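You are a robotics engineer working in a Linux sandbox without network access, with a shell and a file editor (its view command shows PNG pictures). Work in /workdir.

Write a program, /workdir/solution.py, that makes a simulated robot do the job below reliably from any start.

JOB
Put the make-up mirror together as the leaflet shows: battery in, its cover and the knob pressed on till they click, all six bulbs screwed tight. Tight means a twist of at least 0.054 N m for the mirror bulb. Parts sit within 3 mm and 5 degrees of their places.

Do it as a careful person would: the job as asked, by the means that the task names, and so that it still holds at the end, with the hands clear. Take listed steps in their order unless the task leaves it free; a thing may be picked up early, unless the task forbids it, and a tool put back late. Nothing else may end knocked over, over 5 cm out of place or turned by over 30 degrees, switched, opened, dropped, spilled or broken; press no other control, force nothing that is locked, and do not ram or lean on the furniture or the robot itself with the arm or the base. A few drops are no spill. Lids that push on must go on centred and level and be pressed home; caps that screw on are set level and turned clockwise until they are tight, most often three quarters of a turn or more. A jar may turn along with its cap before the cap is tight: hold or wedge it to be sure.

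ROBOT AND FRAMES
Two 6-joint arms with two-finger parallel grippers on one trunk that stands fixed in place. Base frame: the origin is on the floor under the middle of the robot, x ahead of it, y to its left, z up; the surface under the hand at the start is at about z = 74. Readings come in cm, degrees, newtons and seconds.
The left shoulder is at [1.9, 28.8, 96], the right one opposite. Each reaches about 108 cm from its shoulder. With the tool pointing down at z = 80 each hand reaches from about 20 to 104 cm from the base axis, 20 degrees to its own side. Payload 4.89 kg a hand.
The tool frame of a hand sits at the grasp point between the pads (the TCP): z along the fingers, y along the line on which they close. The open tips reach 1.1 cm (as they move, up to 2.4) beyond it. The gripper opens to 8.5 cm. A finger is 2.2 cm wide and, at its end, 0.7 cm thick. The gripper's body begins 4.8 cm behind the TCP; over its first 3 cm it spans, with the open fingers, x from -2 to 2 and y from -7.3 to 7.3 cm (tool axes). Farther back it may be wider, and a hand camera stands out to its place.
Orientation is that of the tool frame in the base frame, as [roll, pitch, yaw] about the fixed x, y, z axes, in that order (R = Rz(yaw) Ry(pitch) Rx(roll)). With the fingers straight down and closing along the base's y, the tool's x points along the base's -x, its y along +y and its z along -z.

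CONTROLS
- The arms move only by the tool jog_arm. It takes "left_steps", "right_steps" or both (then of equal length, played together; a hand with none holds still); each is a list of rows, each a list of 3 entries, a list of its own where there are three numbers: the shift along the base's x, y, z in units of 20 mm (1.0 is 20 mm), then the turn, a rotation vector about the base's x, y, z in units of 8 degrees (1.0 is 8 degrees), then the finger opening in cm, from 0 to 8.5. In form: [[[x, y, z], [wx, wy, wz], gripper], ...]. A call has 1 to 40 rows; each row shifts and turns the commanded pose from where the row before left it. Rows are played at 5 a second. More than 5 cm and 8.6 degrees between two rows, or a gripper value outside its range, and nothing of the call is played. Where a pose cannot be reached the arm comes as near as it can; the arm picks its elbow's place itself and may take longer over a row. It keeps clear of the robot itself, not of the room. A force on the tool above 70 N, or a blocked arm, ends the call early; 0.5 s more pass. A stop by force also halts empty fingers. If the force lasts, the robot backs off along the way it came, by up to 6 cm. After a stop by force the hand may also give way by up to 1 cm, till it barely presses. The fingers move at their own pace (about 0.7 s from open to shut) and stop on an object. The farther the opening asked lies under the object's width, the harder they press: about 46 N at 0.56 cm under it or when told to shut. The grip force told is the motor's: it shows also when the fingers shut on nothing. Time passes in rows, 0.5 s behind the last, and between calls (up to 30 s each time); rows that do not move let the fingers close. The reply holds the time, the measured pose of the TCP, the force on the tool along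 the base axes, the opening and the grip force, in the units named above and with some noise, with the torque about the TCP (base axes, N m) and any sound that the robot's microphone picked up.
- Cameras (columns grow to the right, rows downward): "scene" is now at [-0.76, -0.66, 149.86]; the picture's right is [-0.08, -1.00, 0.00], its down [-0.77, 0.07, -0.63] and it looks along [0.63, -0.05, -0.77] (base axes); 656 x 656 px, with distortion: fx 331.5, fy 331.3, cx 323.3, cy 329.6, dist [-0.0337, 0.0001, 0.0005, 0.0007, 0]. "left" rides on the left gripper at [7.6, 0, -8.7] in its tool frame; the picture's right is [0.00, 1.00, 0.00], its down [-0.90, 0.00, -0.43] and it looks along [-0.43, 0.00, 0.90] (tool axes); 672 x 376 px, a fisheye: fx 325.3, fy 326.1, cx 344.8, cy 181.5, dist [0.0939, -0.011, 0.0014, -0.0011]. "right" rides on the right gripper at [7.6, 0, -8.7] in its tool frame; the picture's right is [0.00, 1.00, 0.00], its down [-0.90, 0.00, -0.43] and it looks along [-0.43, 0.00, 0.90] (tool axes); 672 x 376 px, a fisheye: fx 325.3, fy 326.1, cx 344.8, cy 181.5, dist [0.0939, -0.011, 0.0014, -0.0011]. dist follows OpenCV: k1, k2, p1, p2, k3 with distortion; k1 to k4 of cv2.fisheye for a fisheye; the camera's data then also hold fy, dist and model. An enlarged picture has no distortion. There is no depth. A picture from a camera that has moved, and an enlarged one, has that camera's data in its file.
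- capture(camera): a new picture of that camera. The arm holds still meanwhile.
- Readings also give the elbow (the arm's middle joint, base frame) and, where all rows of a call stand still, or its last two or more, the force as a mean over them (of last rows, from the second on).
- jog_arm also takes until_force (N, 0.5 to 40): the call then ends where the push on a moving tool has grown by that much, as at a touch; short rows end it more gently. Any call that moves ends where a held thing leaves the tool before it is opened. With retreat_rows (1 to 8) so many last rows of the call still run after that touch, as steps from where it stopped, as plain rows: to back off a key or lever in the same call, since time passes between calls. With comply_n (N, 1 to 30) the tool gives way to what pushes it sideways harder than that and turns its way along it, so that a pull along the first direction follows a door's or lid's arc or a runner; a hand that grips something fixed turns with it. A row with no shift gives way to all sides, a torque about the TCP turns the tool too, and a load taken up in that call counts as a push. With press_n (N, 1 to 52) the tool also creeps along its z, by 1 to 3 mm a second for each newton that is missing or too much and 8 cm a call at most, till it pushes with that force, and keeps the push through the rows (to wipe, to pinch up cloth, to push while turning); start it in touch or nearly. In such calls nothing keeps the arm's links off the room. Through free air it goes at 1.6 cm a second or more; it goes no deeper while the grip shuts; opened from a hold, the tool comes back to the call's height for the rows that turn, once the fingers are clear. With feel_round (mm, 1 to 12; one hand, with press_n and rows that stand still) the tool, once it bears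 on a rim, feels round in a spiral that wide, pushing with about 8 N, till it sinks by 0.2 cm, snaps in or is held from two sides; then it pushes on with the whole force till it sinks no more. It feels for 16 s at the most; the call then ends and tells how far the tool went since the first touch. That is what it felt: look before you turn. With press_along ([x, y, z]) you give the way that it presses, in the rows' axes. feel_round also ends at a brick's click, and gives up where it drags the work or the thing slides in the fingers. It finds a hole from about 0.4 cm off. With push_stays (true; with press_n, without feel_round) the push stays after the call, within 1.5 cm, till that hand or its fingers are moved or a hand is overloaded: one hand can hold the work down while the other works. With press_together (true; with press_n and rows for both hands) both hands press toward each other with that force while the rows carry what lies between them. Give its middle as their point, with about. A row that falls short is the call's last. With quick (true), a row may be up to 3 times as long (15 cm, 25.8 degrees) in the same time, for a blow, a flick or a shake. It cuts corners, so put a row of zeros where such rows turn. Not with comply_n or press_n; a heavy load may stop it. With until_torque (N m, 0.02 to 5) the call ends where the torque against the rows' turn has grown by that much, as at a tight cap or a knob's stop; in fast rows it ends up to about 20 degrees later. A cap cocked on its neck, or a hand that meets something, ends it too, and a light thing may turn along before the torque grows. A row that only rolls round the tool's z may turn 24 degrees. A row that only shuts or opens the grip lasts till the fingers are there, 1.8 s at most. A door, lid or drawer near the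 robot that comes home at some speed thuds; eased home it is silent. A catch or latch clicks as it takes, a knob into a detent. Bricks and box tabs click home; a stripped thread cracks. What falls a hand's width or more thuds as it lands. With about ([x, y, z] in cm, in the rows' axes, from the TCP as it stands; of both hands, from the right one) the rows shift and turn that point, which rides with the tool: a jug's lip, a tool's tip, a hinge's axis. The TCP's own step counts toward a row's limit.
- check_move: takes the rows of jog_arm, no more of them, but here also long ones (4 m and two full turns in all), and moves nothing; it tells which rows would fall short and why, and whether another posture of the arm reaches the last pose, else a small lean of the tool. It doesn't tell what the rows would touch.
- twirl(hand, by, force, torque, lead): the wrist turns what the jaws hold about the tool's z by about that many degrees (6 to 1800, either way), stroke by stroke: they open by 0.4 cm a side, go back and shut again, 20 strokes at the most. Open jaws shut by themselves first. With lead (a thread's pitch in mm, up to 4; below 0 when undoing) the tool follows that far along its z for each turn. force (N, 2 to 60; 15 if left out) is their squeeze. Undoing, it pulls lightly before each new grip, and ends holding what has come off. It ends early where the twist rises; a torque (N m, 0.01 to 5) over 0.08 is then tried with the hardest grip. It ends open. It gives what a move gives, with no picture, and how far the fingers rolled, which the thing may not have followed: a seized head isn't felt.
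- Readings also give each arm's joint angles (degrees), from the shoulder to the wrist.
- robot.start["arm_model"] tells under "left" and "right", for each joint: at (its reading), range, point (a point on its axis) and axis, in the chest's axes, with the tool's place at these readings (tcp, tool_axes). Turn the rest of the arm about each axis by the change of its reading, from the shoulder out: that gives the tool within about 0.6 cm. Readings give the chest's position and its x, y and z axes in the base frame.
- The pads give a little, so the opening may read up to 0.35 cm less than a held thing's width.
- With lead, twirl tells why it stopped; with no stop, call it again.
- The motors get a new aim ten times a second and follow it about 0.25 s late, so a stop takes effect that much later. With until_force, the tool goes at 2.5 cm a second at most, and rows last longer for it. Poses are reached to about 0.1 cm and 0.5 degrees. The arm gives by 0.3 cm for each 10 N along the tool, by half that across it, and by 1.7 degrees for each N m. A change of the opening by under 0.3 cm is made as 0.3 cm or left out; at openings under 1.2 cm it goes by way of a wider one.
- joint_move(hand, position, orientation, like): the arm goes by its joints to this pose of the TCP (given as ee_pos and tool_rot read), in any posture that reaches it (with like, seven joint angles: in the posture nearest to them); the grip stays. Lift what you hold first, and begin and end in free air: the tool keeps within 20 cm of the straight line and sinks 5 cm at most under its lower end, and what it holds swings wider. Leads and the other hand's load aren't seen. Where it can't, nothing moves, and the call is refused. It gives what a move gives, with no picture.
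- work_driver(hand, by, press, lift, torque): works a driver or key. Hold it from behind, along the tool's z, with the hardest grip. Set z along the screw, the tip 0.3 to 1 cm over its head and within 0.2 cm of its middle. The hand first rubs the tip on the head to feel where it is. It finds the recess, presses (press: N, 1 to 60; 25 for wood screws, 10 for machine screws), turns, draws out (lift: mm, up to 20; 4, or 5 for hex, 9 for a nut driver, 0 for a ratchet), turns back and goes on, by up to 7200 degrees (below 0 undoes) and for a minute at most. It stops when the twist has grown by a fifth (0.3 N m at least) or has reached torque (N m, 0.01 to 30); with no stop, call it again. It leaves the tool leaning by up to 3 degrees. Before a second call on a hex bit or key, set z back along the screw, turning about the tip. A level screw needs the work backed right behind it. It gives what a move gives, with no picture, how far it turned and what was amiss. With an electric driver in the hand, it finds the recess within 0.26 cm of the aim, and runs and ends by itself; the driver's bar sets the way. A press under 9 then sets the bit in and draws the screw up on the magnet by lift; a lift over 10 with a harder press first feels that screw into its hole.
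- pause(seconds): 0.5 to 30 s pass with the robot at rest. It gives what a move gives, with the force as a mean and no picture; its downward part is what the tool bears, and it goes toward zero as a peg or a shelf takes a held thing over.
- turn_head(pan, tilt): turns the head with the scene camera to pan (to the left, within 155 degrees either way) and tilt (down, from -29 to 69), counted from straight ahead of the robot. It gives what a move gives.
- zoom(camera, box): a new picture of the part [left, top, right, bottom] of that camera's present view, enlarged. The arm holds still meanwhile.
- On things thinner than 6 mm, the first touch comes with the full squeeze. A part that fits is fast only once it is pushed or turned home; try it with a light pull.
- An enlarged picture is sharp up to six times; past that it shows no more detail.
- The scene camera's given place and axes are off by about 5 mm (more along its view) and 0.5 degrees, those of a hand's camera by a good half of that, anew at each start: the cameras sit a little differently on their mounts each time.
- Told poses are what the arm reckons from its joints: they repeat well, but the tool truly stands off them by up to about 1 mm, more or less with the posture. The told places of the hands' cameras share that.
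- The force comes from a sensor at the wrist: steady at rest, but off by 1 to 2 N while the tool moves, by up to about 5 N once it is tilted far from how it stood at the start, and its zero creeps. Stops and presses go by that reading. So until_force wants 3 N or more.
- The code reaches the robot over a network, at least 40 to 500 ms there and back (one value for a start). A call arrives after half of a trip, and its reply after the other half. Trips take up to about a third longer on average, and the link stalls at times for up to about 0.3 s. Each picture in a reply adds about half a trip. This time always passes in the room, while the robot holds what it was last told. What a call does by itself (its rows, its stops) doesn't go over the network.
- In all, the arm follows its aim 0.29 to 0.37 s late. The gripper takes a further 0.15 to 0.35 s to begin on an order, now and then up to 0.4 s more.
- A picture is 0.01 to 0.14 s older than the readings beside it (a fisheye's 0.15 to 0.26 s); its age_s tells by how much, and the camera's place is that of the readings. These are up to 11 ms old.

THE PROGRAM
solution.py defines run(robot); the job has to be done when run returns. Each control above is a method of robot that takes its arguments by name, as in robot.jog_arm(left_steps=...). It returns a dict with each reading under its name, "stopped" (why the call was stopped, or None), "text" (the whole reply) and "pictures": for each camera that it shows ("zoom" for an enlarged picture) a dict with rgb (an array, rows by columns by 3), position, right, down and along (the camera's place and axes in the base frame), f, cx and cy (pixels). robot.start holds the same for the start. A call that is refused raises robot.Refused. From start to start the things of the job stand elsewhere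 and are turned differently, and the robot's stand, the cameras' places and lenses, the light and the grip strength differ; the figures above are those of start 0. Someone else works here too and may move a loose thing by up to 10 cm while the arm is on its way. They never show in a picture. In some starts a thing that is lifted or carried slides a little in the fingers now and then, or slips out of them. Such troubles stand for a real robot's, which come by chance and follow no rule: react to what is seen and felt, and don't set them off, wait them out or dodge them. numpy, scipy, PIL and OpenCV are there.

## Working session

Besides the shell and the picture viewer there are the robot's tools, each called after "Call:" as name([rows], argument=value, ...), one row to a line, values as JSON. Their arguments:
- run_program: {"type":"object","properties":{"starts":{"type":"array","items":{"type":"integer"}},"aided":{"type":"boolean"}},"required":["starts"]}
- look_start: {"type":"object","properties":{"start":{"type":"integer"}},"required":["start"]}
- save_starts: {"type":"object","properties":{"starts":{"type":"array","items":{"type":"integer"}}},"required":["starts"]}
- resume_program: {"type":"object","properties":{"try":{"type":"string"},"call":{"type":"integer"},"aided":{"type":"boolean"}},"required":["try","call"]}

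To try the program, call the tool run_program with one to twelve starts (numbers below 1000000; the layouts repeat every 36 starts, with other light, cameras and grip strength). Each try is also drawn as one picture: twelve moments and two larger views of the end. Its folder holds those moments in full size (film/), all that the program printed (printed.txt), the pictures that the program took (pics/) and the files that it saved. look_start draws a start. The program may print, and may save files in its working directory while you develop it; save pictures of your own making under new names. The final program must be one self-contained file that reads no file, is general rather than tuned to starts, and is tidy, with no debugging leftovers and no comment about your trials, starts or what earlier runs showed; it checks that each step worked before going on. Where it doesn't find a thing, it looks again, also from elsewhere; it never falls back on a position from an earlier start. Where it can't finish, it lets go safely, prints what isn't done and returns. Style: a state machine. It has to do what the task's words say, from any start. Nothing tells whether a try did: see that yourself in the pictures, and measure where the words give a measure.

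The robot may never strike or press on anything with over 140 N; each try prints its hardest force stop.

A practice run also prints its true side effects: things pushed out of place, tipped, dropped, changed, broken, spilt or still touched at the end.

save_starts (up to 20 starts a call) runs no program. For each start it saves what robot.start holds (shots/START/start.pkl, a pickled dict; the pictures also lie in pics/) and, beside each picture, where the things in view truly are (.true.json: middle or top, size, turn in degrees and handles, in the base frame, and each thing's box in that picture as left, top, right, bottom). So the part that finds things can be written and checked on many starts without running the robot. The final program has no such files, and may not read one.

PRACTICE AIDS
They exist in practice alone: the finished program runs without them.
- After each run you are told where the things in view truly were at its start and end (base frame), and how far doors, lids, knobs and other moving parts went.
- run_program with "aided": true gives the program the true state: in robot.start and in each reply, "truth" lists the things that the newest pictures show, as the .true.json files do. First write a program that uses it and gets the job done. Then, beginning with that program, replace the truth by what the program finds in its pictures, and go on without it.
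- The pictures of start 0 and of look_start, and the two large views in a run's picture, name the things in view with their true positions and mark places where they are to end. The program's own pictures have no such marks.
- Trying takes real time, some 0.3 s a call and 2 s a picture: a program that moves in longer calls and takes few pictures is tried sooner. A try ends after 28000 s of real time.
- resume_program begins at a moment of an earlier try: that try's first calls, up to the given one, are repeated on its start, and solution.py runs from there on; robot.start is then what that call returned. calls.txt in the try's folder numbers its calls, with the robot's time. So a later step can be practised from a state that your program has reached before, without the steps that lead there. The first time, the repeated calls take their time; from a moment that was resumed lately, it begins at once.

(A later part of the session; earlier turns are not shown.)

```bash
cd /workdir; cat dev/src/a_geom.py dev/src/b_kit.py
```

```text
"""Puts the make-up mirror together: battery, cover, knob, frame and six bulbs.

Lengths are in cm, angles in degrees, poses are 4 x 4 matrices in the base frame.
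"""
from dataclasses import dataclass, replace
from itertools import product

import cv2
import numpy as np
from scipy.sparse.csgraph import dijkstra
from scipy.spatial import ConvexHull
from scipy.spatial.transform import Rotation

HANDS = ('left', 'right')
OTHER = {'left': 'right', 'right': 'left'}
X, Y, Z = np.eye(3)


# ---------------------------------------------------------------- poses

def unit(v):
    v = np.asarray(v, float)
    return v / np.maximum(np.linalg.norm(v, axis=-1, keepdims=True), 1e-12)


def motion(delta):
    """Pose from a shift and a rotation vector; takes one or many."""
    delta = np.asarray(delta, float)
    T = np.zeros(delta.shape[:-1] + (4, 4))
    T[..., :3, :3] = Rotation.from_rotvec(delta[..., 3:], degrees=True).as_matrix()
    T[..., :3, 3] = delta[..., :3]
    T[..., 3, 3] = 1
    return T


def shift(x, y, z):
    return motion([x, y, z, 0, 0, 0])


def turn(axis, angle):
    return motion(np.r_[0, 0, 0, np.multiply(axis, angle)])


def pose_of(point, z_axis, x_hint):
    z = unit(z_axis)
    x = unit(x_hint - z * np.dot(x_hint, z))
    T = shift(*point)
    T[:3, :3] = np.c_[x, np.cross(z, x), z]
    return T


def inverse(T):
    return np.linalg.inv(T)


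def moved(T, points):
    """Points given in the frame T, in the frame that T is given in."""
    return np.asarray(points, float) @ np.swapaxes(T[..., :3, :3], -1, -2) + (
        T[:3, 3] if T.ndim == 2 else T[..., None, :3, 3])


def step_between(A, B):
    """Shift and rotation vector, along the base axes, that lead from A to B."""
    spin = Rotation.from_matrix(B[..., :3, :3] @ np.swapaxes(A[..., :3, :3], -1, -2))
    return np.concatenate([B[..., :3, 3] - A[..., :3, 3], spin.as_rotvec(degrees=True)], -1)


def stepped(T, step):
    out = motion(step) @ shift(*-T[:3, 3]) @ T
    out[..., :3, 3] += T[:3, 3]
    return out


def distance(A, B):
    return float(np.linalg.norm(A[:3, 3] - B[:3, 3]))


def angle_between(u, v):
    return float(np.degrees(np.arccos(np.clip(unit(u) @ unit(v), -1, 1))))


def yaw_of(T):
    return float(np.degrees(np.arctan2(T[1, 0], T[0, 0])))


# ---------------------------------------------------------------- the arms

SIDE = {'left': -1.0, 'right': 1.0}
SHOULDER = {'left': np.array([6.0, 42.0, 96.0]), 'right': np.array([6.0, -42.0, 96.0])}
UPPER_ARM, FOREARM, WRIST_OFFSET, WRIST_LINK, TOOL_LENGTH = 42.5, 39.2, 13.4, 10.0, 24.2
# The joints' ranges, less a margin at their ends and at the stretched elbow.
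WORK_RANGE = np.array([[-130, 130], [-85, 106], [9, 157.5], [-60, 267], [-153, 153], [-168, 168]], float)
PLANNED_BEND = 14.0     # the least that plans leave of the elbow's bend, since things may lie a little farther off
PARKS = [np.array([a, -24.0, 82.0, 64.0, 90.0, a]) for a in (-20.0, 10.0, -55.0, 35.0)]


def arm_axes(hand, swing):
    """Directions along and across the plane in which the arm folds."""
    zero = np.zeros_like(swing)
    return (np.stack([np.cos(swing), SIDE[hand] * np.sin(swing), zero], -1),
            np.stack([-np.sin(swing), SIDE[hand] * np.cos(swing), zero], -1))


def in_plane(ahead, pitch):
    return np.sin(pitch)[:, None] * ahead + np.cos(pitch)[:, None] * Z


def forward(hand, q):
    """Tool poses for rows of joint angles, and the two ends of each of the arm's links."""
    swing, lift, bend, nod, wag, roll = np.radians(np.atleast_2d(q)).T
    ahead, across = arm_axes(hand, swing)
    pitch = lift + bend - nod + np.pi / 2
    shoulder = np.broadcast_to(SHOULDER[hand], ahead.shape)
    elbow = shoulder + UPPER_ARM * in_plane(ahead, lift)
    wrist = elbow + FOREARM * in_plane(ahead, lift + bend)
    link = in_plane(ahead, pitch)
    knee = wrist + WRIST_OFFSET * across
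    centre = knee + WRIST_LINK * link
    z = np.cos(wag)[:, None] * across + np.sin(wag)[:, None] * in_plane(ahead, pitch + np.pi / 2)
    x = -np.cos(roll)[:, None] * link - SIDE[hand] * np.sin(roll)[:, None] * np.cross(z, link)
    T = np.zeros((len(z), 4, 4))
    T[:, :3] = np.stack([x, np.cross(z, x), z, centre + TOOL_LENGTH * z], -1)
    T[:, 3, 3] = 1
    links = [(shoulder - 12 * Z, shoulder + 2 * Z),
             (shoulder + 3.8 * across, shoulder + 15.8 * across),
             (shoulder + 13.8 * across, elbow + 13.8 * across),
             (elbow + 2.7 * across, elbow + 14.7 * across),
             (elbow + 0.7 * across, wrist + 0.7 * across),
             (wrist - 1.3 * across, wrist + 12.7 * across),
             (knee - link, centre + link),
             (centre - 2.7 * z, centre + 9 * z)]
    return T, links


def backward(hand, T, wrist_sign):
    """Joint angles for many tool poses with the wrist bent one way; NaN where out of reach."""
    T = np.reshape(T, (-1, 4, 4))
    z = T[:, :3, 2]
    centre = T[:, :3, 3] - TOOL_LENGTH * z - SHOULDER[hand]
    with np.errstate(invalid='ignore'):
        swing = (np.arctan2(SIDE[hand] * centre[:, 1], centre[:, 0])
                 - np.arcsin(WRIST_OFFSET / np.hypot(centre[:, 0], centre[:, 1])))
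        ahead, across = arm_axes(hand, swing)
        wag = wrist_sign * np.arccos(np.clip((z * across).sum(1), -1, 1))
        pitch = np.arctan2(wrist_sign * (z * ahead).sum(1), wrist_sign * z[:, 2]) - np.pi / 2
        out = (centre * ahead).sum(1) - WRIST_LINK * np.sin(pitch)
        up = centre[:, 2] - WRIST_LINK * np.cos(pitch)
        bend = np.arccos((out ** 2 + up ** 2 - UPPER_ARM ** 2 - FOREARM ** 2) / (2 * UPPER_ARM * FOREARM))
    lift = np.arctan2(out, up) - np.arctan2(FOREARM * np.sin(bend), UPPER_ARM + FOREARM * np.cos(bend))
    link = in_plane(ahead, pitch)
    x = T[:, :3, 0]
    roll = np.arctan2(-SIDE[hand] * (x * np.cross(z, link)).sum(1), -(x * link).sum(1))
    q = np.degrees(np.stack([swing, lift, bend, lift + bend + np.pi / 2 - pitch, wag, roll], -1))
    q[:, 3] = (q[:, 3] + 76) % 360 - 76
    return q


def workable(q):
    with np.errstate(invalid='ignore'):
        return ((q >= WORK_RANGE[:, 0]) & (q <= WORK_RANGE[:, 1])).all(-1)


def tip_reach(opening):
    """How far the fingertips stand out beyond the TCP."""
    return np.sqrt(5.75 ** 2 - (opening / 2 - 0.55) ** 2) - 3.3


LINK_RADII = (6.0, 6.0, 5.0, 5.5, 3.8, 4.0, 4.0, 4.0)
LINK_BALLS = (3, 3, 9, 3, 10, 4, 4, 4)
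LINK_OF_BALL = np.repeat(np.arange(8), LINK_BALLS)
BALL_RADII = np.repeat(LINK_RADII, LINK_BALLS)


def link_balls(links):
    return np.concatenate([a[:, None] + np.linspace(0, 1, n)[:, None] * (b - a)[:, None]
                           for (a, b), n in zip(links, LINK_BALLS)], 1)


def gripper_balls(opening):
    """Balls (x, y, z, radius) in the tool frame that wrap fingers, body and camera."""
    tip, pad = tip_reach(opening), opening / 2
    finger = [(x, pad + 0.56, tip - back, 0.52) for x in (-0.75, 0, 0.75) for back in (0.36, 1.2)]
    finger += [(x, pad + 0.8, tip - 2.3, 0.85) for x in (-0.5, 0.5)]
    finger += [(x, pad + 1.1, tip - 3.9, 1.25) for x in (-0.7, 0.7)]
    finger += [(0, pad + 2.3, tip - 4.3, 1.15), (0, pad / 2 + 4.15, tip / 2 - 5.65, 1.3),
               (0, 5.9, -7.0, 1.4), (0, 2.2, -7.0, 2.5), (-4.3, 1.0, -9.2, 1.8), (8.0, 0.9, -9.5, 2.5)]
    body = [(0, 0, -10.0, 4.35), (0, 0, -13.0, 4.35), (-4.3, 0, -11.0, 1.8),
            (7.6, 0, -11.0, 2.5), (5.2, 0, -12.0, 1.6)]
    finger = np.array(finger)
    return np.vstack([finger, finger * [1, -1, 1, 1], body])


# ---------------------------------------------------------------- keeping clear

def block(centre, size, radius=0.0):
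    """A box with rounded edges: its pose, the half sizes of its core and the rounding."""
    return shift(*centre), np.maximum(np.divide(size, 2.0) - radius, 0), radius


def placed(T, blocks):
    return [(T @ pose, half, radius) for pose, half, radius in blocks]


def balls_of(blocks):
    """Balls that stand for blocks while they are carried."""
    balls = []
    for pose, half, radius in blocks:
        grid = [np.linspace(-h, h, int(np.ceil(h / 1.6)) + 1) for h in half]
        balls += [(*point, radius + 0.1) for point in moved(pose, list(product(*grid)))]
    return np.array(balls)


def block_gaps(points, blocks):
    """Distance from each point to the nearest of the blocks."""
    flat = points.reshape(-1, 3).astype(np.float32)
    gaps = np.full(len(flat), np.inf, np.float32)
    for pose, half, radius in blocks:
        over = np.abs((flat - pose[:3, 3].astype(np.float32)) @ pose[:3, :3].astype(np.float32))
        over -= half.astype(np.float32)
        inside = np.minimum(np.maximum(np.maximum(over[:, 0], over[:, 1]), over[:, 2]), 0)
        np.maximum(over, 0, out=over)
        np.minimum(gaps, np.sqrt(np.einsum('ij,ij->i', over, over)) + inside - np.float32(radius), out=gaps)
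    return gaps.reshape(points.shape[:-1])


def ball_gap(a, a_radii, b, b_radii):
    """Smallest gap between two sets of balls, for each row of the first."""
    squares = (a * a).sum(-1)[..., :, None] + (b * b).sum(-1)[..., None, :] - 2 * a @ np.swapaxes(b, -1, -2)
    return (np.sqrt(np.maximum(squares, 0)) - a_radii[:, None] - b_radii).min((-1, -2))


ROBOT_BLOCKS = [block((1.5, 0, 70), (29, 112, 19.6)), block((-9.5, 0, 115), (11, 11, 80), 5.5),
                block((-5, 0, 152), (22, 22, 16), 6)] + [block((6, y, 80), (24, 24, 8)) for y in (-42, 42)]


class Space:
    """The room that one arm has, with the other arm standing still."""

    def __init__(self, hand, blocks, other_q, opening, load=()):
        self.hand, self.blocks = hand, ROBOT_BLOCKS + blocks
        self.tool = gripper_balls(opening)
        if load:
            balls = balls_of(load)
            balls[:, 3] += 0.06 * np.linalg.norm(balls[:, :3], axis=1)      # it may tilt between the pads
            self.tool = np.vstack([self.tool, balls])
        T, links = forward(OTHER[hand], other_q)
        gripper = gripper_balls(8.5)
        self.other = np.vstack([link_balls(links)[0], moved(T[0], gripper[:, :3])])
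        self.other_radii = np.r_[BALL_RADII, gripper[:, 3]]

    def gaps(self, q):
        """Spare room at each row of joint angles; below zero the arm comes too close."""
        T, links = forward(self.hand, q)
        arm = link_balls(links)
        balls = np.concatenate([arm, moved(T, self.tool[:, :3])], 1)
        radii = np.r_[BALL_RADII, self.tool[:, 3]]
        link = np.r_[LINK_OF_BALL, np.full(len(self.tool), 8)]

        def own(near, far):
            return ball_gap(balls[:, near], radii[near], balls[:, far], radii[far])

        free = link >= 2
        room = block_gaps(balls[:, free], self.blocks) - (radii + 1.6 * (link < 8))[free]
        # The arm's own links are known exactly, so a little spare room between them counts as much.
        folded = np.minimum(own(link >= 5, link <= 2) - 3.3, own(link == 8, (link == 3) | (link == 4)) - 2.6)
        return np.min([room.min(1), np.maximum(folded, 3 * folded),
                       ball_gap(balls, radii, self.other, self.other_radii) - 3.5], 0)

    def rate(self, stations, wrist_sign, slack=0.0):
        """For sequences of tool poses (n, k, 4, 4): the least spare room, and the joint angles."""
        n, k = stations.shape[:2]
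        q = backward(self.hand, stations, wrist_sign).reshape(n, k, 6)
        with np.errstate(invalid='ignore'):
            good = (workable(q) & (np.abs(q[..., 4]) > 7) & ((q[..., 2] > PLANNED_BEND) | (slack > 0))).all(1)
            good &= (np.abs(np.diff(q, axis=1)) < 60).all((1, 2))
        room = np.full(n, -np.inf)
        for i in range(k):
            if good.any():
                gaps = self.gaps(q[good, i]) + slack
                room[good] = gaps if i == 0 else np.minimum(room[good], gaps)
                good &= room >= 0
        return room, q

    def route(self, start, goal):
        """Joint angles to pass through, in straight lines, from start to goal; None if there is no way."""
        ends = np.array([start, goal])
        end_room = np.minimum(self.gaps(ends) - 0.15, 1.0)
        if end_room[1] < -0.6:
            return None
        if self.line_is_free(start, goal, end_room):
            return ends
        rng = np.random.default_rng(0)
        for spread in (12, 28, 50):
            nodes = np.vstack([ends, self.waypoints(ends, spread, rng)])
            room = np.r_[end_room, np.ones(len(nodes) - 2)]
            tcp = forward(self.hand, nodes)[0][:, :3, 3]
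            cost = (np.linalg.norm((nodes[:, None] - nodes) * [1, 1, 1, 0.5, 0.5, 0.3], axis=-1)
                    + np.linalg.norm(tcp[:, None] - tcp, axis=-1) + 4)
            known = set()
            for _ in range(400):
                length, before = dijkstra(cost, indices=1, return_predecessors=True)
                if not np.isfinite(length[0]):
                    break
                chain = [0]
                while chain[-1] != 1:
                    chain.append(before[chain[-1]])
                for i, j in zip(chain, chain[1:]):
                    if (i, j) not in known and not self.line_is_free(nodes[i], nodes[j], room[[i, j]]):
                        cost[i, j] = cost[j, i] = np.inf
                        break
                    known.add((i, j))
                else:
                    return nodes[chain]
        return None

    def way_out(self, q, narrower):
        """The nearest joint angles above, behind or beside these that are free in a narrower space too, or None."""
        T = forward(self.hand, q)[0][0]
        homeward = unit((SHOULDER[self.hand] - T[:3, 3]) * (1, 1, 0))
        ways = sorted(product((0, 2, 4, 7, 11), (0, 3, 6), (0, 0.7), (0, 3.5, -3.5)),
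                      key=lambda way: way[0] * (1 + way[2]) + way[1] + 3 * abs(way[3]))
        tools = np.array([shift(*(up * (Z + home * homeward))) @ T @ shift(aside, 0, -back)
                          for up, back, home, aside in ways])
        nodes = np.vstack([q, backward(self.hand, tools[1:], np.sign(q[4]))])
        nodes = nodes[workable(nodes)]
        nodes = nodes[np.abs(nodes - q).max(1) < 45]
        room = np.array([min(self.gaps(q)[0] - 0.15, 0.3), 0.3])
        gaps = narrower.gaps(nodes) if len(nodes) else np.zeros(0)
        clear = [*nodes[gaps > 1.15], *nodes[(gaps > 0.3) & (gaps <= 1.15)]]
        return next((node for node in clear if self.line_is_free(q, node, room, 0.35)), None)

    def waypoints(self, ends, spread, rng):
        """Free postures above and behind the two ends, and around the line between them."""
        found = [PARKS[0]]
        for q, T in zip(ends, forward(self.hand, ends)[0]):
            near = [shift(0, 0, up) @ T @ shift(0, 0, -back) for up in (0, 4, 10, 22) for back in (0, 5, 12)]
            found += list(backward(self.hand, np.array(near[1:]), np.sign(q[4])))
        share = rng.uniform(0, 1, (120, 1)) + rng.normal(0, spread / 100, (120, 6))
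        around = ends[0] + np.clip(share, 0, 1) * (ends[1] - ends[0])
        around += rng.normal(0, spread, (120, 6)) * [0.6, 0.5, 0.6, 1, 1, 1] - [0, spread / 3, 0, 0, 0, 0]
        nodes = np.vstack([found, around])
        nodes = nodes[workable(nodes)]
        nodes = nodes[np.abs(nodes[:, 4]) > 16]
        return nodes[self.gaps(nodes) > 1.2][:70]

    def line_is_free(self, a, b, end_room, most=1.0):
        travel = np.abs(b - a) @ [1.5, 1.4, 1.0, 0.5, 0.4, 0.25]
        share = np.linspace(0, 1, int(travel / 2.0) + 3)
        # The room asked for grows from what the ends have to `most`.
        wanted = np.minimum(np.minimum(end_room[0] + 0.08 * travel * share,
                                       end_room[1] + 0.08 * travel * (1 - share)), most)
        q = a + share[:, None] * (b - a)
        return all((self.gaps(q[part]) >= wanted[part]).all() for part in (slice(2, None, 5), slice(None)))


# ---------------------------------------------------------------- the kit
# Board: origin on its top under the foot, x to the right, y to the back.
# Foot: origin in the middle of its top face.  Frame: origin in the middle of its body, z out of the glass.
# Bulb: origin in the middle of the globe, z away from the thread.  Other parts: origin in their middle.

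TABLE_Z, BOARD_Z = 74.0, 74.8
FOOT_HEIGHT = 1.6
BOARD_MIDDLE, BOARD_SIZE = np.array([-1.0, -4.0]), np.array([72.0, 32.0])
RINGS = [(x, y) for y in (6.5, -2.0) for x in (15.5, 23.0, 30.5)]
RING_HEIGHT = 1.4
SOCKETS = [(x, y) for y in (-7.8, 0.0, 7.8) for x in (-7.6, 7.6)]
SOCKET_MOUTH = 2.1
GLOBE = 3.4     # across
BULB_CROWN, BULB_COLLAR, BULB_TIP = 2.05, 2.45, 3.65     # how far each is from the middle of the globe
SIZE = {'battery': (6.2, 3.2, 2.0), 'cover': (7.75, 4.7, 2.5), 'knob': (2.6, 2.6, 1.7)}
RESTING_HEIGHT = {'battery': 1.0, 'cover': 1.25, 'knob': 0.85, 'bulb': 1.7, 'frame': 0.9, 'foot': FOOT_HEIGHT}
FOOT_ON_BOARD = shift(0, 0, FOOT_HEIGHT)
FRAME_IN_CRADLE = shift(-24.5, -1.0, 3.3)
FRAME_ON_CRADLE = shift(-19.2, -3.5, 4.1)       # nearer to the foot, lying on the cradle's posts
SEAT = {'battery': shift(-4, -3, 1.2), 'cover': shift(-4, -3, 1.25), 'knob': shift(6, -3, 1.15),
        'frame': shift(0, 3.5, 18.5) @ turn(X, 90)}
LEAFLET_FACE = shift(0, -9.3, 0) @ turn(X, 60)
STEM_WIDTH = 4.0
LEANS = (0, 7, 14, 21)  # how far off its axis a standing bulb may be taken
LOOK_BACK = 5.5         # how far behind a grasp the hand stops to look

BLOCKS = {
    'board': [block((*BOARD_MIDDLE, -5), (*BOARD_SIZE, 10)), block((0, 0, -10.8), (400, 400, 20)),
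              block((0, 70, 60), (400, 44, 200)), block((-90, 40, 60), (50, 140, 200)),
              block((-24.5, -1, 1.6), (23, 22, 3.2))]
    + [block((-24.5 + x, -13.1, 1.6), (1.6, 1.2, 3.2)) for x in (-5.3, 5.3)]
    + [block((x, y, 0), (2.5, 2.5, 2 * RING_HEIGHT + 0.3), 0.9) for x, y in RINGS],
    'foot': [block((0, 0, -0.8), (20, 13.5, 1.6), 0.6), block((0, 3.5, 1.8), (5.3, 3.0, 3.6)),
             block((-4, -3, 0.4), (7, 3.9, 0.8)), block((6, -3, 0.5), (0.6, 0.6, 1.0))],
    'frame': [block((0, 0, 0), (20, 23, 1.8), 0.3), block((0, -15, 0), (STEM_WIDTH, 7, 1.8))]
    + [block((x, y, 1.3), (2.4, 2.4, 1.6), 0.8) for x, y in SOCKETS],
    'leaflet': placed(LEAFLET_FACE, [block((0, 14.85, -1.4), (42.8, 30.2, 3.2)), block((0, 10, -4), (42.8, 20, 8))])
    + [block((0, 6, 10), (42.8, 8, 20)), block((0, 7, 13.2), (42.8, 3.4, 26.5))],
    'battery': [block((0, 0, 0), SIZE['battery'], 0.2)],
    'cover': [block((0, 0, 0), SIZE['cover'], 0.2)],
    'knob': [block((0, 0, 0), SIZE['knob'], 0.7)],
    'bulb': [block((0, 0, 0), (3.4, 3.4, 4.2), 1.7), block((0, 0, -2.0), (1.9, 1.9, 1.9), 0.95),
             block((0, 0, -3.0), (1.3, 1.3, 1.3), 0.65)],
}
# Ways of turning a part that leave it the same.
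SAME = {'battery': [turn(Z, a) for a in (0, 180)], 'cover': [turn(Z, a) for a in (0, 180)],
        'knob': [turn(Z, a) for a in range(0, 360, 20)], 'bulb': [turn(Z, a) for a in range(0, 360, 15)],
        'frame': [np.eye(4)], 'foot': [np.eye(4)]}


@dataclass(eq=False)
class Thing:
    kind: str
    pose: np.ndarray
    place: object = None    # None while loose, else 'seat', ('ring', index) or ('socket', index)
    fast: bool = False      # clicked home or screwed tight
    lost: bool = False      # no longer where its pose says


@dataclass
class Grasp:
    tool: np.ndarray        # the tool's pose in the part's frame
    width: float
    dislike: float
    look: np.ndarray = None     # the tool's pose for a last look at the part

    def __post_init__(self):
        if self.look is None:
            self.look = self.tool @ shift(0, 0, -LOOK_BACK)


def pinch(point, down, across, tilt, width, beyond, dislike):
    """Pads closing along `across` on `point`, the tips `beyond` it, the fingers tilted off `down`."""
    tool = pose_of(point, down, np.cross(across, down)) @ turn(Y, tilt)
    return Grasp(tool @ shift(0, 0, beyond - tip_reach(width)), width, dislike)


def flat_grasps(kind, tips_above_bottom, sides):
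    """Grasps from above that leave the part's lower rim free."""
    grasps = []
    for (across, width, dislike), tilt, higher in product(sides, (0, -12, 12, -25, 25), (0, 0.35)):
        lowest = tips_above_bottom + higher - SIZE[kind][2] / 2
        point = (0, 0, lowest + 1.1 * abs(np.sin(np.radians(tilt))))
        grasps.append(pinch(point, -Z, across, tilt, width, 0, dislike + abs(tilt) / 30 + 2 * higher))
    return grasps


def lying_bulb_grasps(bulb):
    """Grasps of the globe from above; those slanting toward the thread can stand the bulb up."""
    side = unit(np.cross(bulb[2, :3], Z))
    grasps = []
    for slant, lean, beyond in product((40, 32, 48, 56, 64, 90, 115), (0, -15, 15, -30, 30), (1.0, 0.65)):
        across = turn(Z, lean)[:3, :3] @ side
        dislike = abs(slant - 42) / 40 + abs(lean) / 30 + (1 - beyond)
        grasps.append(pinch((0, 0, 0), -Z, across, -slant, GLOBE, beyond, dislike))
        if slant > 50:
            grasps.append(pinch((0, 0, 0), -Z, -across, slant, GLOBE, beyond, dislike + 2))
    return grasps


def awkward_bulb_grasps(bulb):
    """Grasps that only serve to get a lying bulb out of a tight spot: askew on the globe, or end to end."""
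    up = bulb[2, :3]
    side, grasps = unit(np.cross(up, Z)), []
    for way, tilt, lean, beyond in product((1, -1), (0, -20, 20, -40, 40), (0, -12, 12, -24, 24), (0.8, 0.45)):
        dislike = 4 + abs(tilt) / 40 + abs(lean) / 30 + 3 * (1 - beyond)
        for skew in (0, -20, 20, -38, 38):
            across = turn(up, skew)[:3, :3] @ (turn(Z, lean)[:3, :3] @ side)
            down = unit(-up + across * (up @ across))
            grasps.append(pinch((0, 0, 0), down, way * across, tilt, GLOBE, beyond, dislike + abs(skew) / 20))
        if lean == 0:
            grasps.append(pinch((0, 0, (BULB_CROWN - BULB_TIP) / 2), unit(-up * (1, 1, 0)), way * Z, tilt,
                                BULB_CROWN + BULB_TIP, beyond + 0.2, dislike + 2))
    return grasps


def stem_grasps(tilts, depths):
    """Grasps of the frame; it is held best with the stem in the middle of the pads."""
    grasps = []
    for tilt, beyond in product(tilts, depths):
        point = (0, -13.05 - abs(tilt) / 60, 0)
        grasp = pinch(point, -Z, X, -tilt, STEM_WIDTH, beyond, abs(tilt - 15) / 20 + 2 * (2.05 - beyond))
        grasp.look = pinch(point, -Z, X, max(8, -tilt), STEM_WIDTH, beyond, 0).look
        grasps.append(grasp)
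    return grasps


def makeshift_grasps(thing):
    """Grasps that only serve to bring a thing to where it can be taken properly."""
    if thing.kind == 'frame':
        return stem_grasps((10, 0, -10, -20, -30), (2.05, 1.3, 0.35))
    return awkward_bulb_grasps(thing.pose) if thing.kind == 'bulb' and thing.place is None else []


def grasps_for(kind, pose):
    if kind == 'battery':
        return flat_grasps(kind, 1.05, [(Y, 3.2, 0), (-Y, 3.2, 0), (X, 6.2, 1), (-X, 6.2, 1)])
    if kind == 'cover':
        return flat_grasps(kind, 1.05, [(Y, 4.7, 0), (-Y, 4.7, 0)])
    if kind == 'knob':
        return flat_grasps(kind, 0.45, [(T[:3, 0], 2.6, 0) for T in SAME[kind]])
    if kind == 'frame':
        return stem_grasps((15, 20, 25, 10, 5), (2.05,)) + stem_grasps((5, 2.5, 0), (0.35,))
    if kind == 'foot':
        return [pinch((0, 3.5, 2.6), -Z, way * across, tilt, width, 1.9, abs(tilt) / 30 + dislike)
                for (across, width, dislike), way, tilt in product([(Y, 3.0, 0), (X, 5.3, 1)], (1, -1), (0, -15, 15))]
    if pose[2, 2] > 0.9:
        return [pinch((0, 0, 0), -Z, T[:3, 1], -lean, GLOBE, 2.0, lean / 5) for lean in LEANS for T in SAME[kind]]
    return lying_bulb_grasps(pose)


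AXIAL_GRASP = pinch((0, 0, 0), -Z, Y, 0, GLOBE, 2.0, 0).tool
```

```bash
cd /workdir; cat dev/src/c_plan.py
```

```text
# ---------------------------------------------------------------- choosing arm, grasp and posture

JAW_PLAY = 1.1          # how much wider than a part the jaws open
LIFT = 2.5
SLACK = 0.2             # how much of the planned room may be lost to what the close look shows
FRAME_DROPS = (0.3, 0.9, 1.5)   # heights over its seat at which the frame may be let go
STROKE_STEP = 15.0
TWIRL_ROOM = 120.0      # the least turn that the wrist needs to twirl
UNSEEN_TABLE = block((90, 0, 52), (140, 300, 100))


@dataclass
class Goal:
    """Where a part is to be let go, in the frame of the thing that takes it, and how far above that it hovers."""
    base: Thing
    offset: np.ndarray
    place: object = None
    hover: float = 2.0
    dislike: float = 0.0

    @property
    def pose(self):
        return self.base.pose @ self.offset


@dataclass
class Transfer:
    hand: str
    park: np.ndarray    # joint angles of the other arm
    grasp: Grasp
    sign: float         # the way that the wrist is bent
    goal: Goal
    cost: float


@dataclass
class Stroke:
    hand: str
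    park: np.ndarray
    sign: float
    start: float        # the bulb's clockwise angle in its socket when the turn begins
    length: float


def opening_for(width):
    return min(width + JAW_PLAY, 8.5)


def pick_stations(source, grasps):
    return source @ np.array([[grasp.tool, grasp.tool @ shift(0, 0, -2.5), grasp.look] for grasp in grasps])


def put_stations(goals, tools):
    """Where the hand lets go, hovers and backs off to, for goals and the tool's poses in the part's frame."""
    tools = np.array([goal.pose for goal in goals]) @ tools
    raised = tools.copy()
    raised[:, 2, 3] += [goal.hover for goal in goals]
    return np.stack([tools, raised, tools @ shift(0, 0, -3.5)], 1)


def in_socket(frame, index, depth=BULB_TIP - BULB_COLLAR):
    """Pose of a bulb whose tip is that deep in a socket; by default right home."""
    return frame @ shift(*SOCKETS[index], SOCKET_MOUTH + BULB_TIP - depth)


def strain(room, sign, q):
    """How little a posture is liked: for lack of room, a flipped wrist or a stretched elbow."""
    cost = 3 * np.clip(0.4 - room, 0, 0.4) + 0.3 * (sign < 0) + np.clip(40 - np.nan_to_num(q[:, 2]), 0, 40) / 30
    return np.where(room >= 0, cost, np.inf)


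def effort(q, other_q):
    return np.nan_to_num(np.abs(q - other_q)) @ np.array([3, 3, 3, 2, 2, 1.5]) / 1000


def postures(space, stations, slack=0.0):
    """Cost, wrist sign and first joint angles for each sequence of tool poses."""
    room, q = space.rate(stations, 1.0, slack)
    sign = np.ones(len(room))
    rest = np.flatnonzero(room < 0)
    if len(rest):
        room[rest], q[rest] = space.rate(stations[rest], -1.0, slack)
        sign[rest] = -1
    return strain(room, sign, q[:, 0]), sign, q[:, 0]


class Scene:
    """What is known of the things on the table, and what the arms can do among them."""

    def __init__(self):
        self.things = []
        self.snags = []     # points at which the fingers met something on their way to a part

    def every(self, kind):
        return [thing for thing in self.things if thing.kind == kind]

    def one(self, kind):
        return next(iter(self.every(kind)), None)

    def at(self, place):
        return next((thing for thing in self.things if thing.place == place), None)

    def riders(self, thing):
        """The parts that are mounted on a thing and go where it goes."""
        bulbs = [bulb for bulb in self.every('bulb') if bulb.place and bulb.place[0] == 'socket']
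        seated = [part for part in self.things if part.place == 'seat']
        return {'frame': bulbs, 'foot': seated + bulbs}.get(thing.kind, [])

    def update(self, thing, pose):
        for rider in self.riders(thing):
            rider.pose = pose @ inverse(thing.pose) @ rider.pose
        thing.pose, thing.lost = pose, False

    def blocks(self, *without):
        without = [*without, *(rider for thing in without if thing for rider in self.riders(thing))]
        return [b for thing in self.things if thing not in without for b in placed(thing.pose, BLOCKS[thing.kind])]

    def blockers(self, *without):
        return [(thing.pose, SHAPE[thing.kind]) for thing in self.things if thing not in without]

    def clutter(self):
        """A block over the table in which something may lie that is not known."""
        board = self.one('board')
        return placed(board.pose, [block((0, 0, 0), (130, 70, 12.4))]) if board else [UNSEEN_TABLE]

    def has_room(self, kind, pose, gap, *without):
        balls = balls_of(placed(pose, BLOCKS[kind]))
        return (block_gaps(balls[:, :3], self.blocks(*without)) - balls[:, 3]).min() > gap

    # -- goals

    def ring_pose(self, index):
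        return self.one('board').pose @ shift(*RINGS[index], RING_HEIGHT + BULB_COLLAR)

    def free_rings(self, bulb):
        return [i for i in range(len(RINGS)) if self.has_room('bulb', self.ring_pose(i), 0.2, self.one('board'), bulb)]

    def ring_goals(self, rings):
        return [Goal(self.one('board'), shift(*RINGS[i], RING_HEIGHT + BULB_COLLAR) @ T, ('ring', i), 2.2)
                for i in rings for T in SAME['bulb']]

    def seat_goals(self, kind):
        foot = self.one('foot')
        if kind == 'frame':
            return [Goal(foot, shift(0, 0, drop) @ SEAT[kind], 'seat', 4.9 - drop, drop) for drop in FRAME_DROPS]
        return [Goal(foot, SEAT[kind] @ T, 'seat', 2.4) for T in SAME[kind]]

    def resting_goals(self, thing):
        """Free level places on the board and the table, the nearest first, with the part turned in several ways."""
        board = self.one('board')
        if thing.kind == 'frame':
            return [Goal(board, FRAME_IN_CRADLE, hover=3.0), Goal(board, FRAME_ON_CRADLE, dislike=0.2)]
        if thing.kind == 'foot':
            return [Goal(board, FOOT_ON_BOARD)]
        lying = np.eye(4)
        if thing.kind == 'bulb':
            lying = turn(X, 90) @ turn(Z, 90 - np.degrees(np.arctan2(thing.pose[2, 1], thing.pose[2, 0])))
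        spots = [(x, y, 0) for x in range(-10, 31, 8) for y in (-16, -13)]
        spots += [(x, y, TABLE_Z - BOARD_Z) for x in (42, 48) for y in range(-12, 19, 7)]
        offsets = [shift(x, y, z + RESTING_HEIGHT[thing.kind]) @ turn(Z, angle) @ lying
                   for (x, y, z), angle in product(spots, range(0, 360, 45))]
        goals = [Goal(board, offset) for offset in offsets
                 if self.has_room(thing.kind, shift(0, 0, 1) @ board.pose @ offset, 0.5, thing)]
        return sorted(goals, key=lambda goal: distance(goal.pose, thing.pose))

    # -- plans

    def transfer(self, thing, goals, hands=HANDS, parks=PARKS[:1], source=None, grasps=None):
        """The best way for one hand to take a thing to one of the goals, or None."""
        source = thing.pose if source is None else source
        grasps = (grasps or grasps_for(thing.kind, source)) if goals else []
        blocks, best = self.blocks(thing), None
        wary = 0.15 * sum(np.linalg.norm(snag - source[:3, 3]) < 2.5 for snag in self.snags)
        for park, hand, width in product(parks, hands, sorted({grasp.width for grasp in grasps})):
            if best and park is not best.park:
                break
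            group = [grasp for grasp in grasps if grasp.width == width]
            space = Space(hand, blocks, park, opening_for(width))
            cost, sign, q = postures(space, pick_stations(source, group), -wary)
            cost += [grasp.dislike for grasp in group]
            order = [i for i in np.argsort(cost) if np.isfinite(cost[i])]
            for first in range(0, len(order), 6):
                if best and best.cost < cost[order[first]] + 0.3:
                    break
                index, ends = map(list, zip(*product(order[first:first + 6], goals)))
                total, _, put_q = postures(space, put_stations(ends, np.array([group[i].tool for i in index])))
                total += cost[index] + [goal.dislike for goal in ends] + effort(put_q, q[index])
                k = int(np.argmin(total))
                if np.isfinite(total[k]) and (best is None or total[k] < best.cost):
                    best = Transfer(hand, park, group[index[k]], sign[index[k]], ends[k], total[k])
        return best

    def relay(self, thing, goals):
        """A transfer to a resting place from which the thing can be taken to one of the goals, or None."""
        places = [goal for goal in self.resting_goals(thing) if distance(goal.pose, thing.pose) > 1]
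        choices = [grasps for grasps in (grasps_for(thing.kind, thing.pose), makeshift_grasps(thing))
                   if grasps and self.transfer(thing, [Goal(thing, np.eye(4), hover=LIFT)], grasps=grasps)]
        for grasps, first in product(choices, range(0, len(places), 16)):
            batch = places[first:first + 16]
            while step := self.transfer(thing, batch, grasps=grasps):
                if self.transfer(thing, goals, source=step.goal.pose):
                    return step
                batch = [goal for goal in batch if goal is not step.goal]
        return None

    def stroke(self, frame, index, hand, park, tool, held=None, slack=0.0):
        """The longest clockwise turn that a hand can give a bulb at a socket of the frame so placed.

        `tool` is the tool's pose in the bulb's frame.
        """
        bulbs = [b for i in range(len(SOCKETS)) if i != index for b in placed(in_socket(frame, i), BLOCKS['bulb'])]
        blocks = self.blocks(self.one('frame'), held) + placed(frame, BLOCKS['frame']) + bulbs
        space = Space(hand, blocks, park, opening_for(GLOBE))
        angles = np.arange(0, 720, STROKE_STEP)
        rolled = motion([(0, 0, 0, 0, 0, -angle) for angle in angles]) @ tool
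        stations = np.stack([in_socket(frame, index, depth) @ rolled for depth in (-1.5, 1.2)], 1)
        best = Stroke(hand, park, 1.0, 0.0, 0.0)
        for sign in (1.0, -1.0):
            room, q = space.rate(stations, sign, slack)
            joined = (room[1:] >= 0) & (room[:-1] >= 0) & (np.abs(np.diff(q[:, 0], axis=0)).max(1) < 2 * STROKE_STEP)
            run = max(np.split(angles, np.flatnonzero(~joined) + 1), key=len)
            if run[-1] - run[0] > best.length:
                best = Stroke(hand, park, sign, run[0], run[-1] - run[0])
        return best

    def screwing(self, frame, index, hands=HANDS):
        """The hand and posture with the most room to twirl a bulb in that socket, or None."""
        for park in PARKS:
            best = max((self.stroke(frame, index, hand, park, AXIAL_GRASP) for hand in hands), key=lambda s: s.length)
            if best.length >= TWIRL_ROOM:
                return best
        return None

    def sockets_in_reach(self, foot):
        return all(self.screwing(foot @ SEAT['frame'], index) for index in range(len(SOCKETS)))

    def better_foot_place(self):
        """A place close to the foot's own from which all six sockets of the standing frame are in reach."""
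        board, foot = self.one('board'), self.one('foot')
        for angle, (x, y) in product((0, 10, -10, 24, -24), [(0, 4.2), (2, 3.7), (-2, 3.7), (4.2, 0), (-4.2, 0),
                                                             (0, -4.2), (0, 0)]):
            goal = Goal(board, FOOT_ON_BOARD @ shift(x, y, 0) @ turn(Z, angle))
            if (self.has_room('foot', shift(0, 0, 0.8) @ goal.pose, 0.2, foot)
                    and self.sockets_in_reach(goal.pose)):
                return goal
        return None
```

```bash
cd /workdir; cat dev/src/e_arms.py dev/src/g_job.py
```

```text
# ---------------------------------------------------------------- driving the robot

class Setback(Exception):
    """A step did not go as planned; the job looks again and goes on from what it finds."""


class Arms:
    """Moves, grips and pictures, with the robot's latest readings."""

    def __init__(self, robot):
        self.robot, self.now = robot, robot.start
        self.jaws = {hand: min(float(self.now[hand + '_opening']), 8.5) for hand in HANDS}
        self.mount_error = {hand: np.eye(4) for hand in HANDS}
        self.lens = robot.start['pictures']
        self.sounds = []

    def call(self, control, **arguments):
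        note.save()  # DEV
        try:
            reply = getattr(self.robot, control)(**arguments)
        except self.robot.Refused as refusal:
            raise Setback(f'{control} was refused: {refusal}') from refusal
        note.n += 1; note.last = reply.get('truth') or getattr(note, 'last', None)  # DEV
        if 'left_ee_pos' in reply:
            self.now = reply
        self.sounds += [line for line in reply['text'].splitlines() if line.startswith('heard')]
        return reply

    def tool(self, hand):
        T = shift(*self.now[hand + '_ee_pos'])
        T[:3, :3] = Rotation.from_euler('xyz', self.now[hand + '_tool_rot'], degrees=True).as_matrix()
        return T

    def joints(self, hand):
        return np.delete(np.array(self.now[hand + '_joint angles'], float), 2)

    def opening(self, hand):
        return float(self.now[hand + '_opening'])

    def squeeze(self, hand):
        return float(self.now[hand + '_gripper_force'])

    def force(self, hand):  # DEV
        return np.array(self.now[hand + '_ft_force'], float)  # DEV

    def steady_force(self, hand):
        """The force on the tool as a mean over a moment's rest."""
        self.play(hand, [], 3)
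        return np.array(self.now[hand + '_mean force'], float)

    def clicked(self):
        """Whether something snapped home since the sounds were last cleared, and did not come off again."""
        heard = ' '.join(self.sounds)
        return max(heard.rfind('snap'), heard.rfind('click')) > heard.rfind('pop')

    def play(self, hand, steps, rest=0, **options):
        """Plays steps (shift in cm, turn in degrees) and some still rows; tells why it stopped, if it did."""
        steps = np.vstack([np.reshape(steps, (-1, 6)), np.zeros((rest, 6))])
        rows = [[(step[:3] / 2).tolist(), (step[3:] / 8).tolist(), self.jaws[hand]] for step in steps]
        for first in range(0, len(rows), 40):
            reply = self.call('jog_arm', **{hand + '_steps': rows[first:first + 40]}, **options)
            if reply['stopped'] or 'out of reach' in reply['text']:
                note('stopped', reply['stopped'], [l for l in reply['text'].splitlines() if 'out of reach' in l]) if 'until_force' not in options or not reply['stopped'] else 0  # DEV
                return reply['stopped'] or 'a pose was out of reach'
        return None

    def line(self, hand, target, pace=2.0, rest=0, **options):
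        """Goes straight to a pose, `pace` cm a row."""
        step = step_between(self.tool(hand), target)
        rows = int(max(np.linalg.norm(step[:3]) / pace, np.linalg.norm(step[3:]) / 7.0)) + 1
        return self.play(hand, [step / rows] * rows, rest, **options)

    def settle(self, hand, target, tolerance=0.05):
        """Goes to a pose in free air and takes out what error remains."""
        for _ in range(4):
            step = step_between(self.tool(hand), target)
            if np.linalg.norm(step[:3]) < tolerance and np.linalg.norm(step[3:]) < 0.6:
                return
            if np.linalg.norm(step[:3]) < 0.3 and np.linalg.norm(step[3:]) < 1.5:
                stopped = self.play(hand, step * [0.8, 0.8, 0.8, 0.5, 0.5, 0.5], 1)
            else:
                stopped = self.line(hand, target, 1.2, 1)
            if stopped:
                raise Setback(f'the {hand} hand was stopped: {stopped}')
        if distance(self.tool(hand), target) > tolerance + 0.3:
            raise Setback(f'the {hand} hand did not get to its place')

    def follow(self, hand, route, pace=1.0):
        """Follows straight lines between joint angles."""
        dense = np.vstack([np.linspace(a, b, int(np.abs(b - a).max() * 3) + 2) for a, b in zip(route, route[1:])])
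        poses = forward(hand, dense)[0]
        steps = step_between(poses[:-1], poses[1:])
        way = np.r_[0, np.cumsum(np.maximum(np.linalg.norm(steps[:, :3], axis=1) / 4.0,
                                            np.linalg.norm(steps[:, 3:], axis=1) / 7.5) / pace)]
        # The first and the last rows are shorter, to start and stop softly.
        rows = int(way[-1]) + 4
        length = np.minimum(np.minimum(np.arange(rows) + 1, rows - np.arange(rows)) / 4, 1)
        marks = np.searchsorted(way, np.cumsum(length) / length.sum() * way[-1] - 1e-9)
        poses = poses[np.minimum(marks, len(poses) - 1)]
        stopped = self.play(hand, step_between(np.concatenate([[self.tool(hand)], poses[:-1]]), poses), 1)
        if stopped:
            raise Setback(f'the {hand} hand was stopped on its way: {stopped}')

    def grip(self, hand, opening):
        self.jaws[hand] = float(opening)
        self.play(hand, [], 4)

    def picture(self, hand):
        return View(self.call('capture', camera=hand)['pictures'][hand], hand, self.tool(hand),
                    self.opening(hand), self.mount_error[hand])

    def enlarged(self, hand, point, radius):
        """An enlarged picture of what lies within `radius` of a point."""
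        lens = self.lens[hand]
        local = moved(inverse(self.tool(hand) @ self.mount_error[hand] @ CAMERA), point)
        size = np.array(lens['rgb'].shape[1::-1])
        half = np.clip(lens['f'] * radius / np.linalg.norm(local), 50, size[1] / 2)
        middle = np.clip(through_lens(lens, local), half, size - half)
        box = np.r_[middle - half, middle + half].astype(int).tolist()
        return View(self.call('zoom', camera=hand, box=box)['pictures']['zoom'], hand, self.tool(hand),
                    self.opening(hand), self.mount_error[hand])


# ---------------------------------------------------------------- the state machine

MOST_MOVES = 70
MOST_SETBACKS = 20


class Job:
    """Each state does one step and gives the state to go on with.

    A state whose work is done already just passes on, so after a setback the job runs through them anew.
    """

    def __init__(self, robot):
        self.worker = Worker(robot)
        self.scene = self.worker.scene
        self.views = []         # pictures from above, until the leaflet has been measured in them
        self.tries_to_free = 0

    def run(self):
        state, setbacks = self.locate, 0
        while state and setbacks < MOST_SETBACKS and self.worker.moves < MOST_MOVES:
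            try:
                state = state()
            except Setback as setback:
                if setbacks < 3: print(f'{state.__name__}: {setback}'[:90])  # DEV
                note('SETBACK', state.__name__, setback)  # DEV
                state, setbacks = self.recover, setbacks + 1
        self.finish()

    # -- states

    def locate(self):
        if not self.scene.things:
            self.views = self.worker.locate()
        return self.calibrate

    def calibrate(self):
        for hand in reversed(HANDS):
            if hand not in self.worker.calibrated:
                self.worker.calibrate(hand)
        return self.survey

    def survey(self):
        for thing in self.scene.things:
            if thing.lost:
                self.worker.find_again(thing)
        views = self.worker.survey()
        if self.views:
            for view in self.views:
                view.correct(self.worker.arms.mount_error[view.hand])
            self.scene.one('leaflet').pose, _ = find_leaflet(self.views + views, self.scene.one('board').pose)
            self.views = []
            note('things', items=[(t.kind, t.pose) for t in self.scene.things[1:]])  # DEV
        return self.insert_battery

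    def insert_battery(self):
        return self.press_cover if self.seat('battery') else self.insert_battery

    def press_cover(self):
        return self.press_knob if self.seat('cover') and self.press('cover') else self.press_cover

    def press_knob(self):
        return self.stand_bulbs if self.seat('knob') and self.press('knob') else self.press_knob

    def stand_bulbs(self):
        """Stands the bulbs in their rings, from where they can be taken end on, while the frame is out of the way."""
        if self.scene.one('frame').place is None:
            lying = [bulb for bulb in self.scene.every('bulb') if bulb.place is None]
            if self.move_one_of(lying, lambda bulb: self.scene.ring_goals(self.scene.free_rings(bulb))):
                return self.stand_bulbs
        return self.place_foot

    def place_foot(self):
        """Measures the foot anew, and shifts it a little if the arms could not get at all sockets as it stands."""
        foot = self.scene.one('foot')
        if self.scene.one('frame').place is None:
            self.worker.find_again(foot)
            goal = None if self.scene.sockets_in_reach(foot.pose) else self.scene.better_foot_place()
            if goal and self.move_one_of([foot], lambda _: [goal]):
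                foot.lost = True
                self.worker.find_again(foot)
        return self.raise_frame

    def raise_frame(self):
        return self.screw_bulbs if self.seat('frame') else self.raise_frame

    def screw_bulbs(self):
        frame = self.scene.one('frame')
        for index in self.open_sockets():
            plan = self.scene.screwing(frame.pose, index)
            if plan is None:
                continue
            if self.scene.at(('socket', index)):
                self.worker.tighten(index, plan)
            elif self.fetch_bulb(plan):
                self.worker.start_thread(index)
            return self.screw_bulbs
        return None

    def recover(self):
        """Empties the hand."""
        if self.worker.held:
            self.tries_to_free += 1
            self.worker.check_hold()
            if self.tries_to_free > 3:
                self.worker.set_down()
            self.worker.set_aside()
        self.tries_to_free = 0
        return self.locate

    def finish(self):
        """Lets go of everything, draws both arms back and tells what is not done."""
        for step in [self.recover] * 4 + [self.worker.park]:
            try:
                step()
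            except Setback as setback:
                print(f'finish: {setback}')
        left = [kind for kind in SEAT if not self.is_done(kind)] + [f'bulb {i + 1}' for i in self.open_sockets()]
        print('Not done: ' + ', '.join(left) if left else 'The mirror is put together.')

    # -- what the states share

    def is_done(self, kind):
        thing = self.scene.one(kind)
        return thing is not None and thing.place == 'seat' and (thing.fast or kind in ('battery', 'frame'))

    def open_sockets(self):
        bulbs = [self.scene.at(('socket', index)) for index in range(len(SOCKETS))]
        return [index for index, bulb in enumerate(bulbs) if bulb is None or not bulb.fast]

    def seat(self, kind):
        """Brings a part to its seat on the foot, or a step nearer to that; tells whether it is there."""
        thing = self.scene.one(kind)
        if thing is None:
            raise Setback(f'the {kind} was not found')
        if thing.place is None and not self.move_one_of([thing], lambda _: self.scene.seat_goals(kind)):
            self.make_way(thing)
        return thing.place == 'seat'

    def press(self, kind):
        thing = self.scene.one(kind)
        if not thing.fast:
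            self.worker.press(thing)
        return thing.fast

    def move_one_of(self, things, goals_for):
        """Takes the handiest of the things to one of its goals, or else to where that can be done from."""
        for parks in (PARKS[:1], PARKS[1:]):
            plans = [(self.scene.transfer(thing, goals_for(thing), parks=parks), thing) for thing in things]
            if any(plan for plan, _ in plans):
                plan, thing = min((option for option in plans if option[0]), key=lambda option: option[0].cost)
                goals = goals_for(thing)
                self.worker.take(thing, plan)
                self.worker.put(goals)
                return True
        for thing in things:
            plan = self.scene.relay(thing, goals_for(thing))
            if plan:
                self.worker.take(thing, plan)
                self.worker.put([plan.goal])
                return True
        return False

    def make_way(self, thing):
        """Moves the nearest loose part away from a thing that no hand can get at."""
        def away(other):
            rings = self.scene.ring_goals(self.scene.free_rings(other)) if other.kind == 'bulb' else []
            return rings or [goal for goal in self.scene.resting_goals(other) if distance(goal.pose, thing.pose) > 12]

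        loose = [other for other in self.scene.things if other.kind in COUNT and other is not thing
                 and other.place is None and distance(other.pose, thing.pose) < 20]
        for other in sorted(loose, key=lambda other: distance(other.pose, thing.pose)):
            if self.move_one_of([other], away):
                return
        raise self.worker.lose(thing, 'cannot be reached')

    def fetch_bulb(self, screwing):
        """Takes a standing bulb with the hand that is to screw it in, or first brings one within its reach."""
        scene = self.scene

        def lifting(bulb, ring):
            source = bulb.pose if bulb.place == ('ring', ring) else scene.ring_pose(ring)
            return scene.transfer(bulb, scene.ring_goals([ring]), [screwing.hand], [screwing.park], source)

        spare = [bulb for bulb in scene.every('bulb') if bulb.place is None or bulb.place[0] == 'ring']
        if not spare:
            raise Setback('a bulb was not found')
        plans = [(lifting(bulb, bulb.place[1]), bulb) for bulb in spare if bulb.place]
        if any(plan for plan, _ in plans):
            plan, bulb = min((option for option in plans if option[0]), key=lambda option: option[0].cost)
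            self.worker.take(bulb, plan)
            return True
        handy = {bulb: [ring for ring in scene.free_rings(bulb) if lifting(bulb, ring)] for bulb in spare}
        if not self.move_one_of(spare, lambda bulb: scene.ring_goals(handy[bulb])):
            raise self.worker.lose(spare[0], 'cannot be reached')
        return False


def run(robot):
    note.start(robot); job = Job(robot); note.worker = job.worker; note.restore(job.worker)  # DEV
    try: return job.run()  # DEV
    finally: note.end()  # DEV
    Job(robot).run()
```

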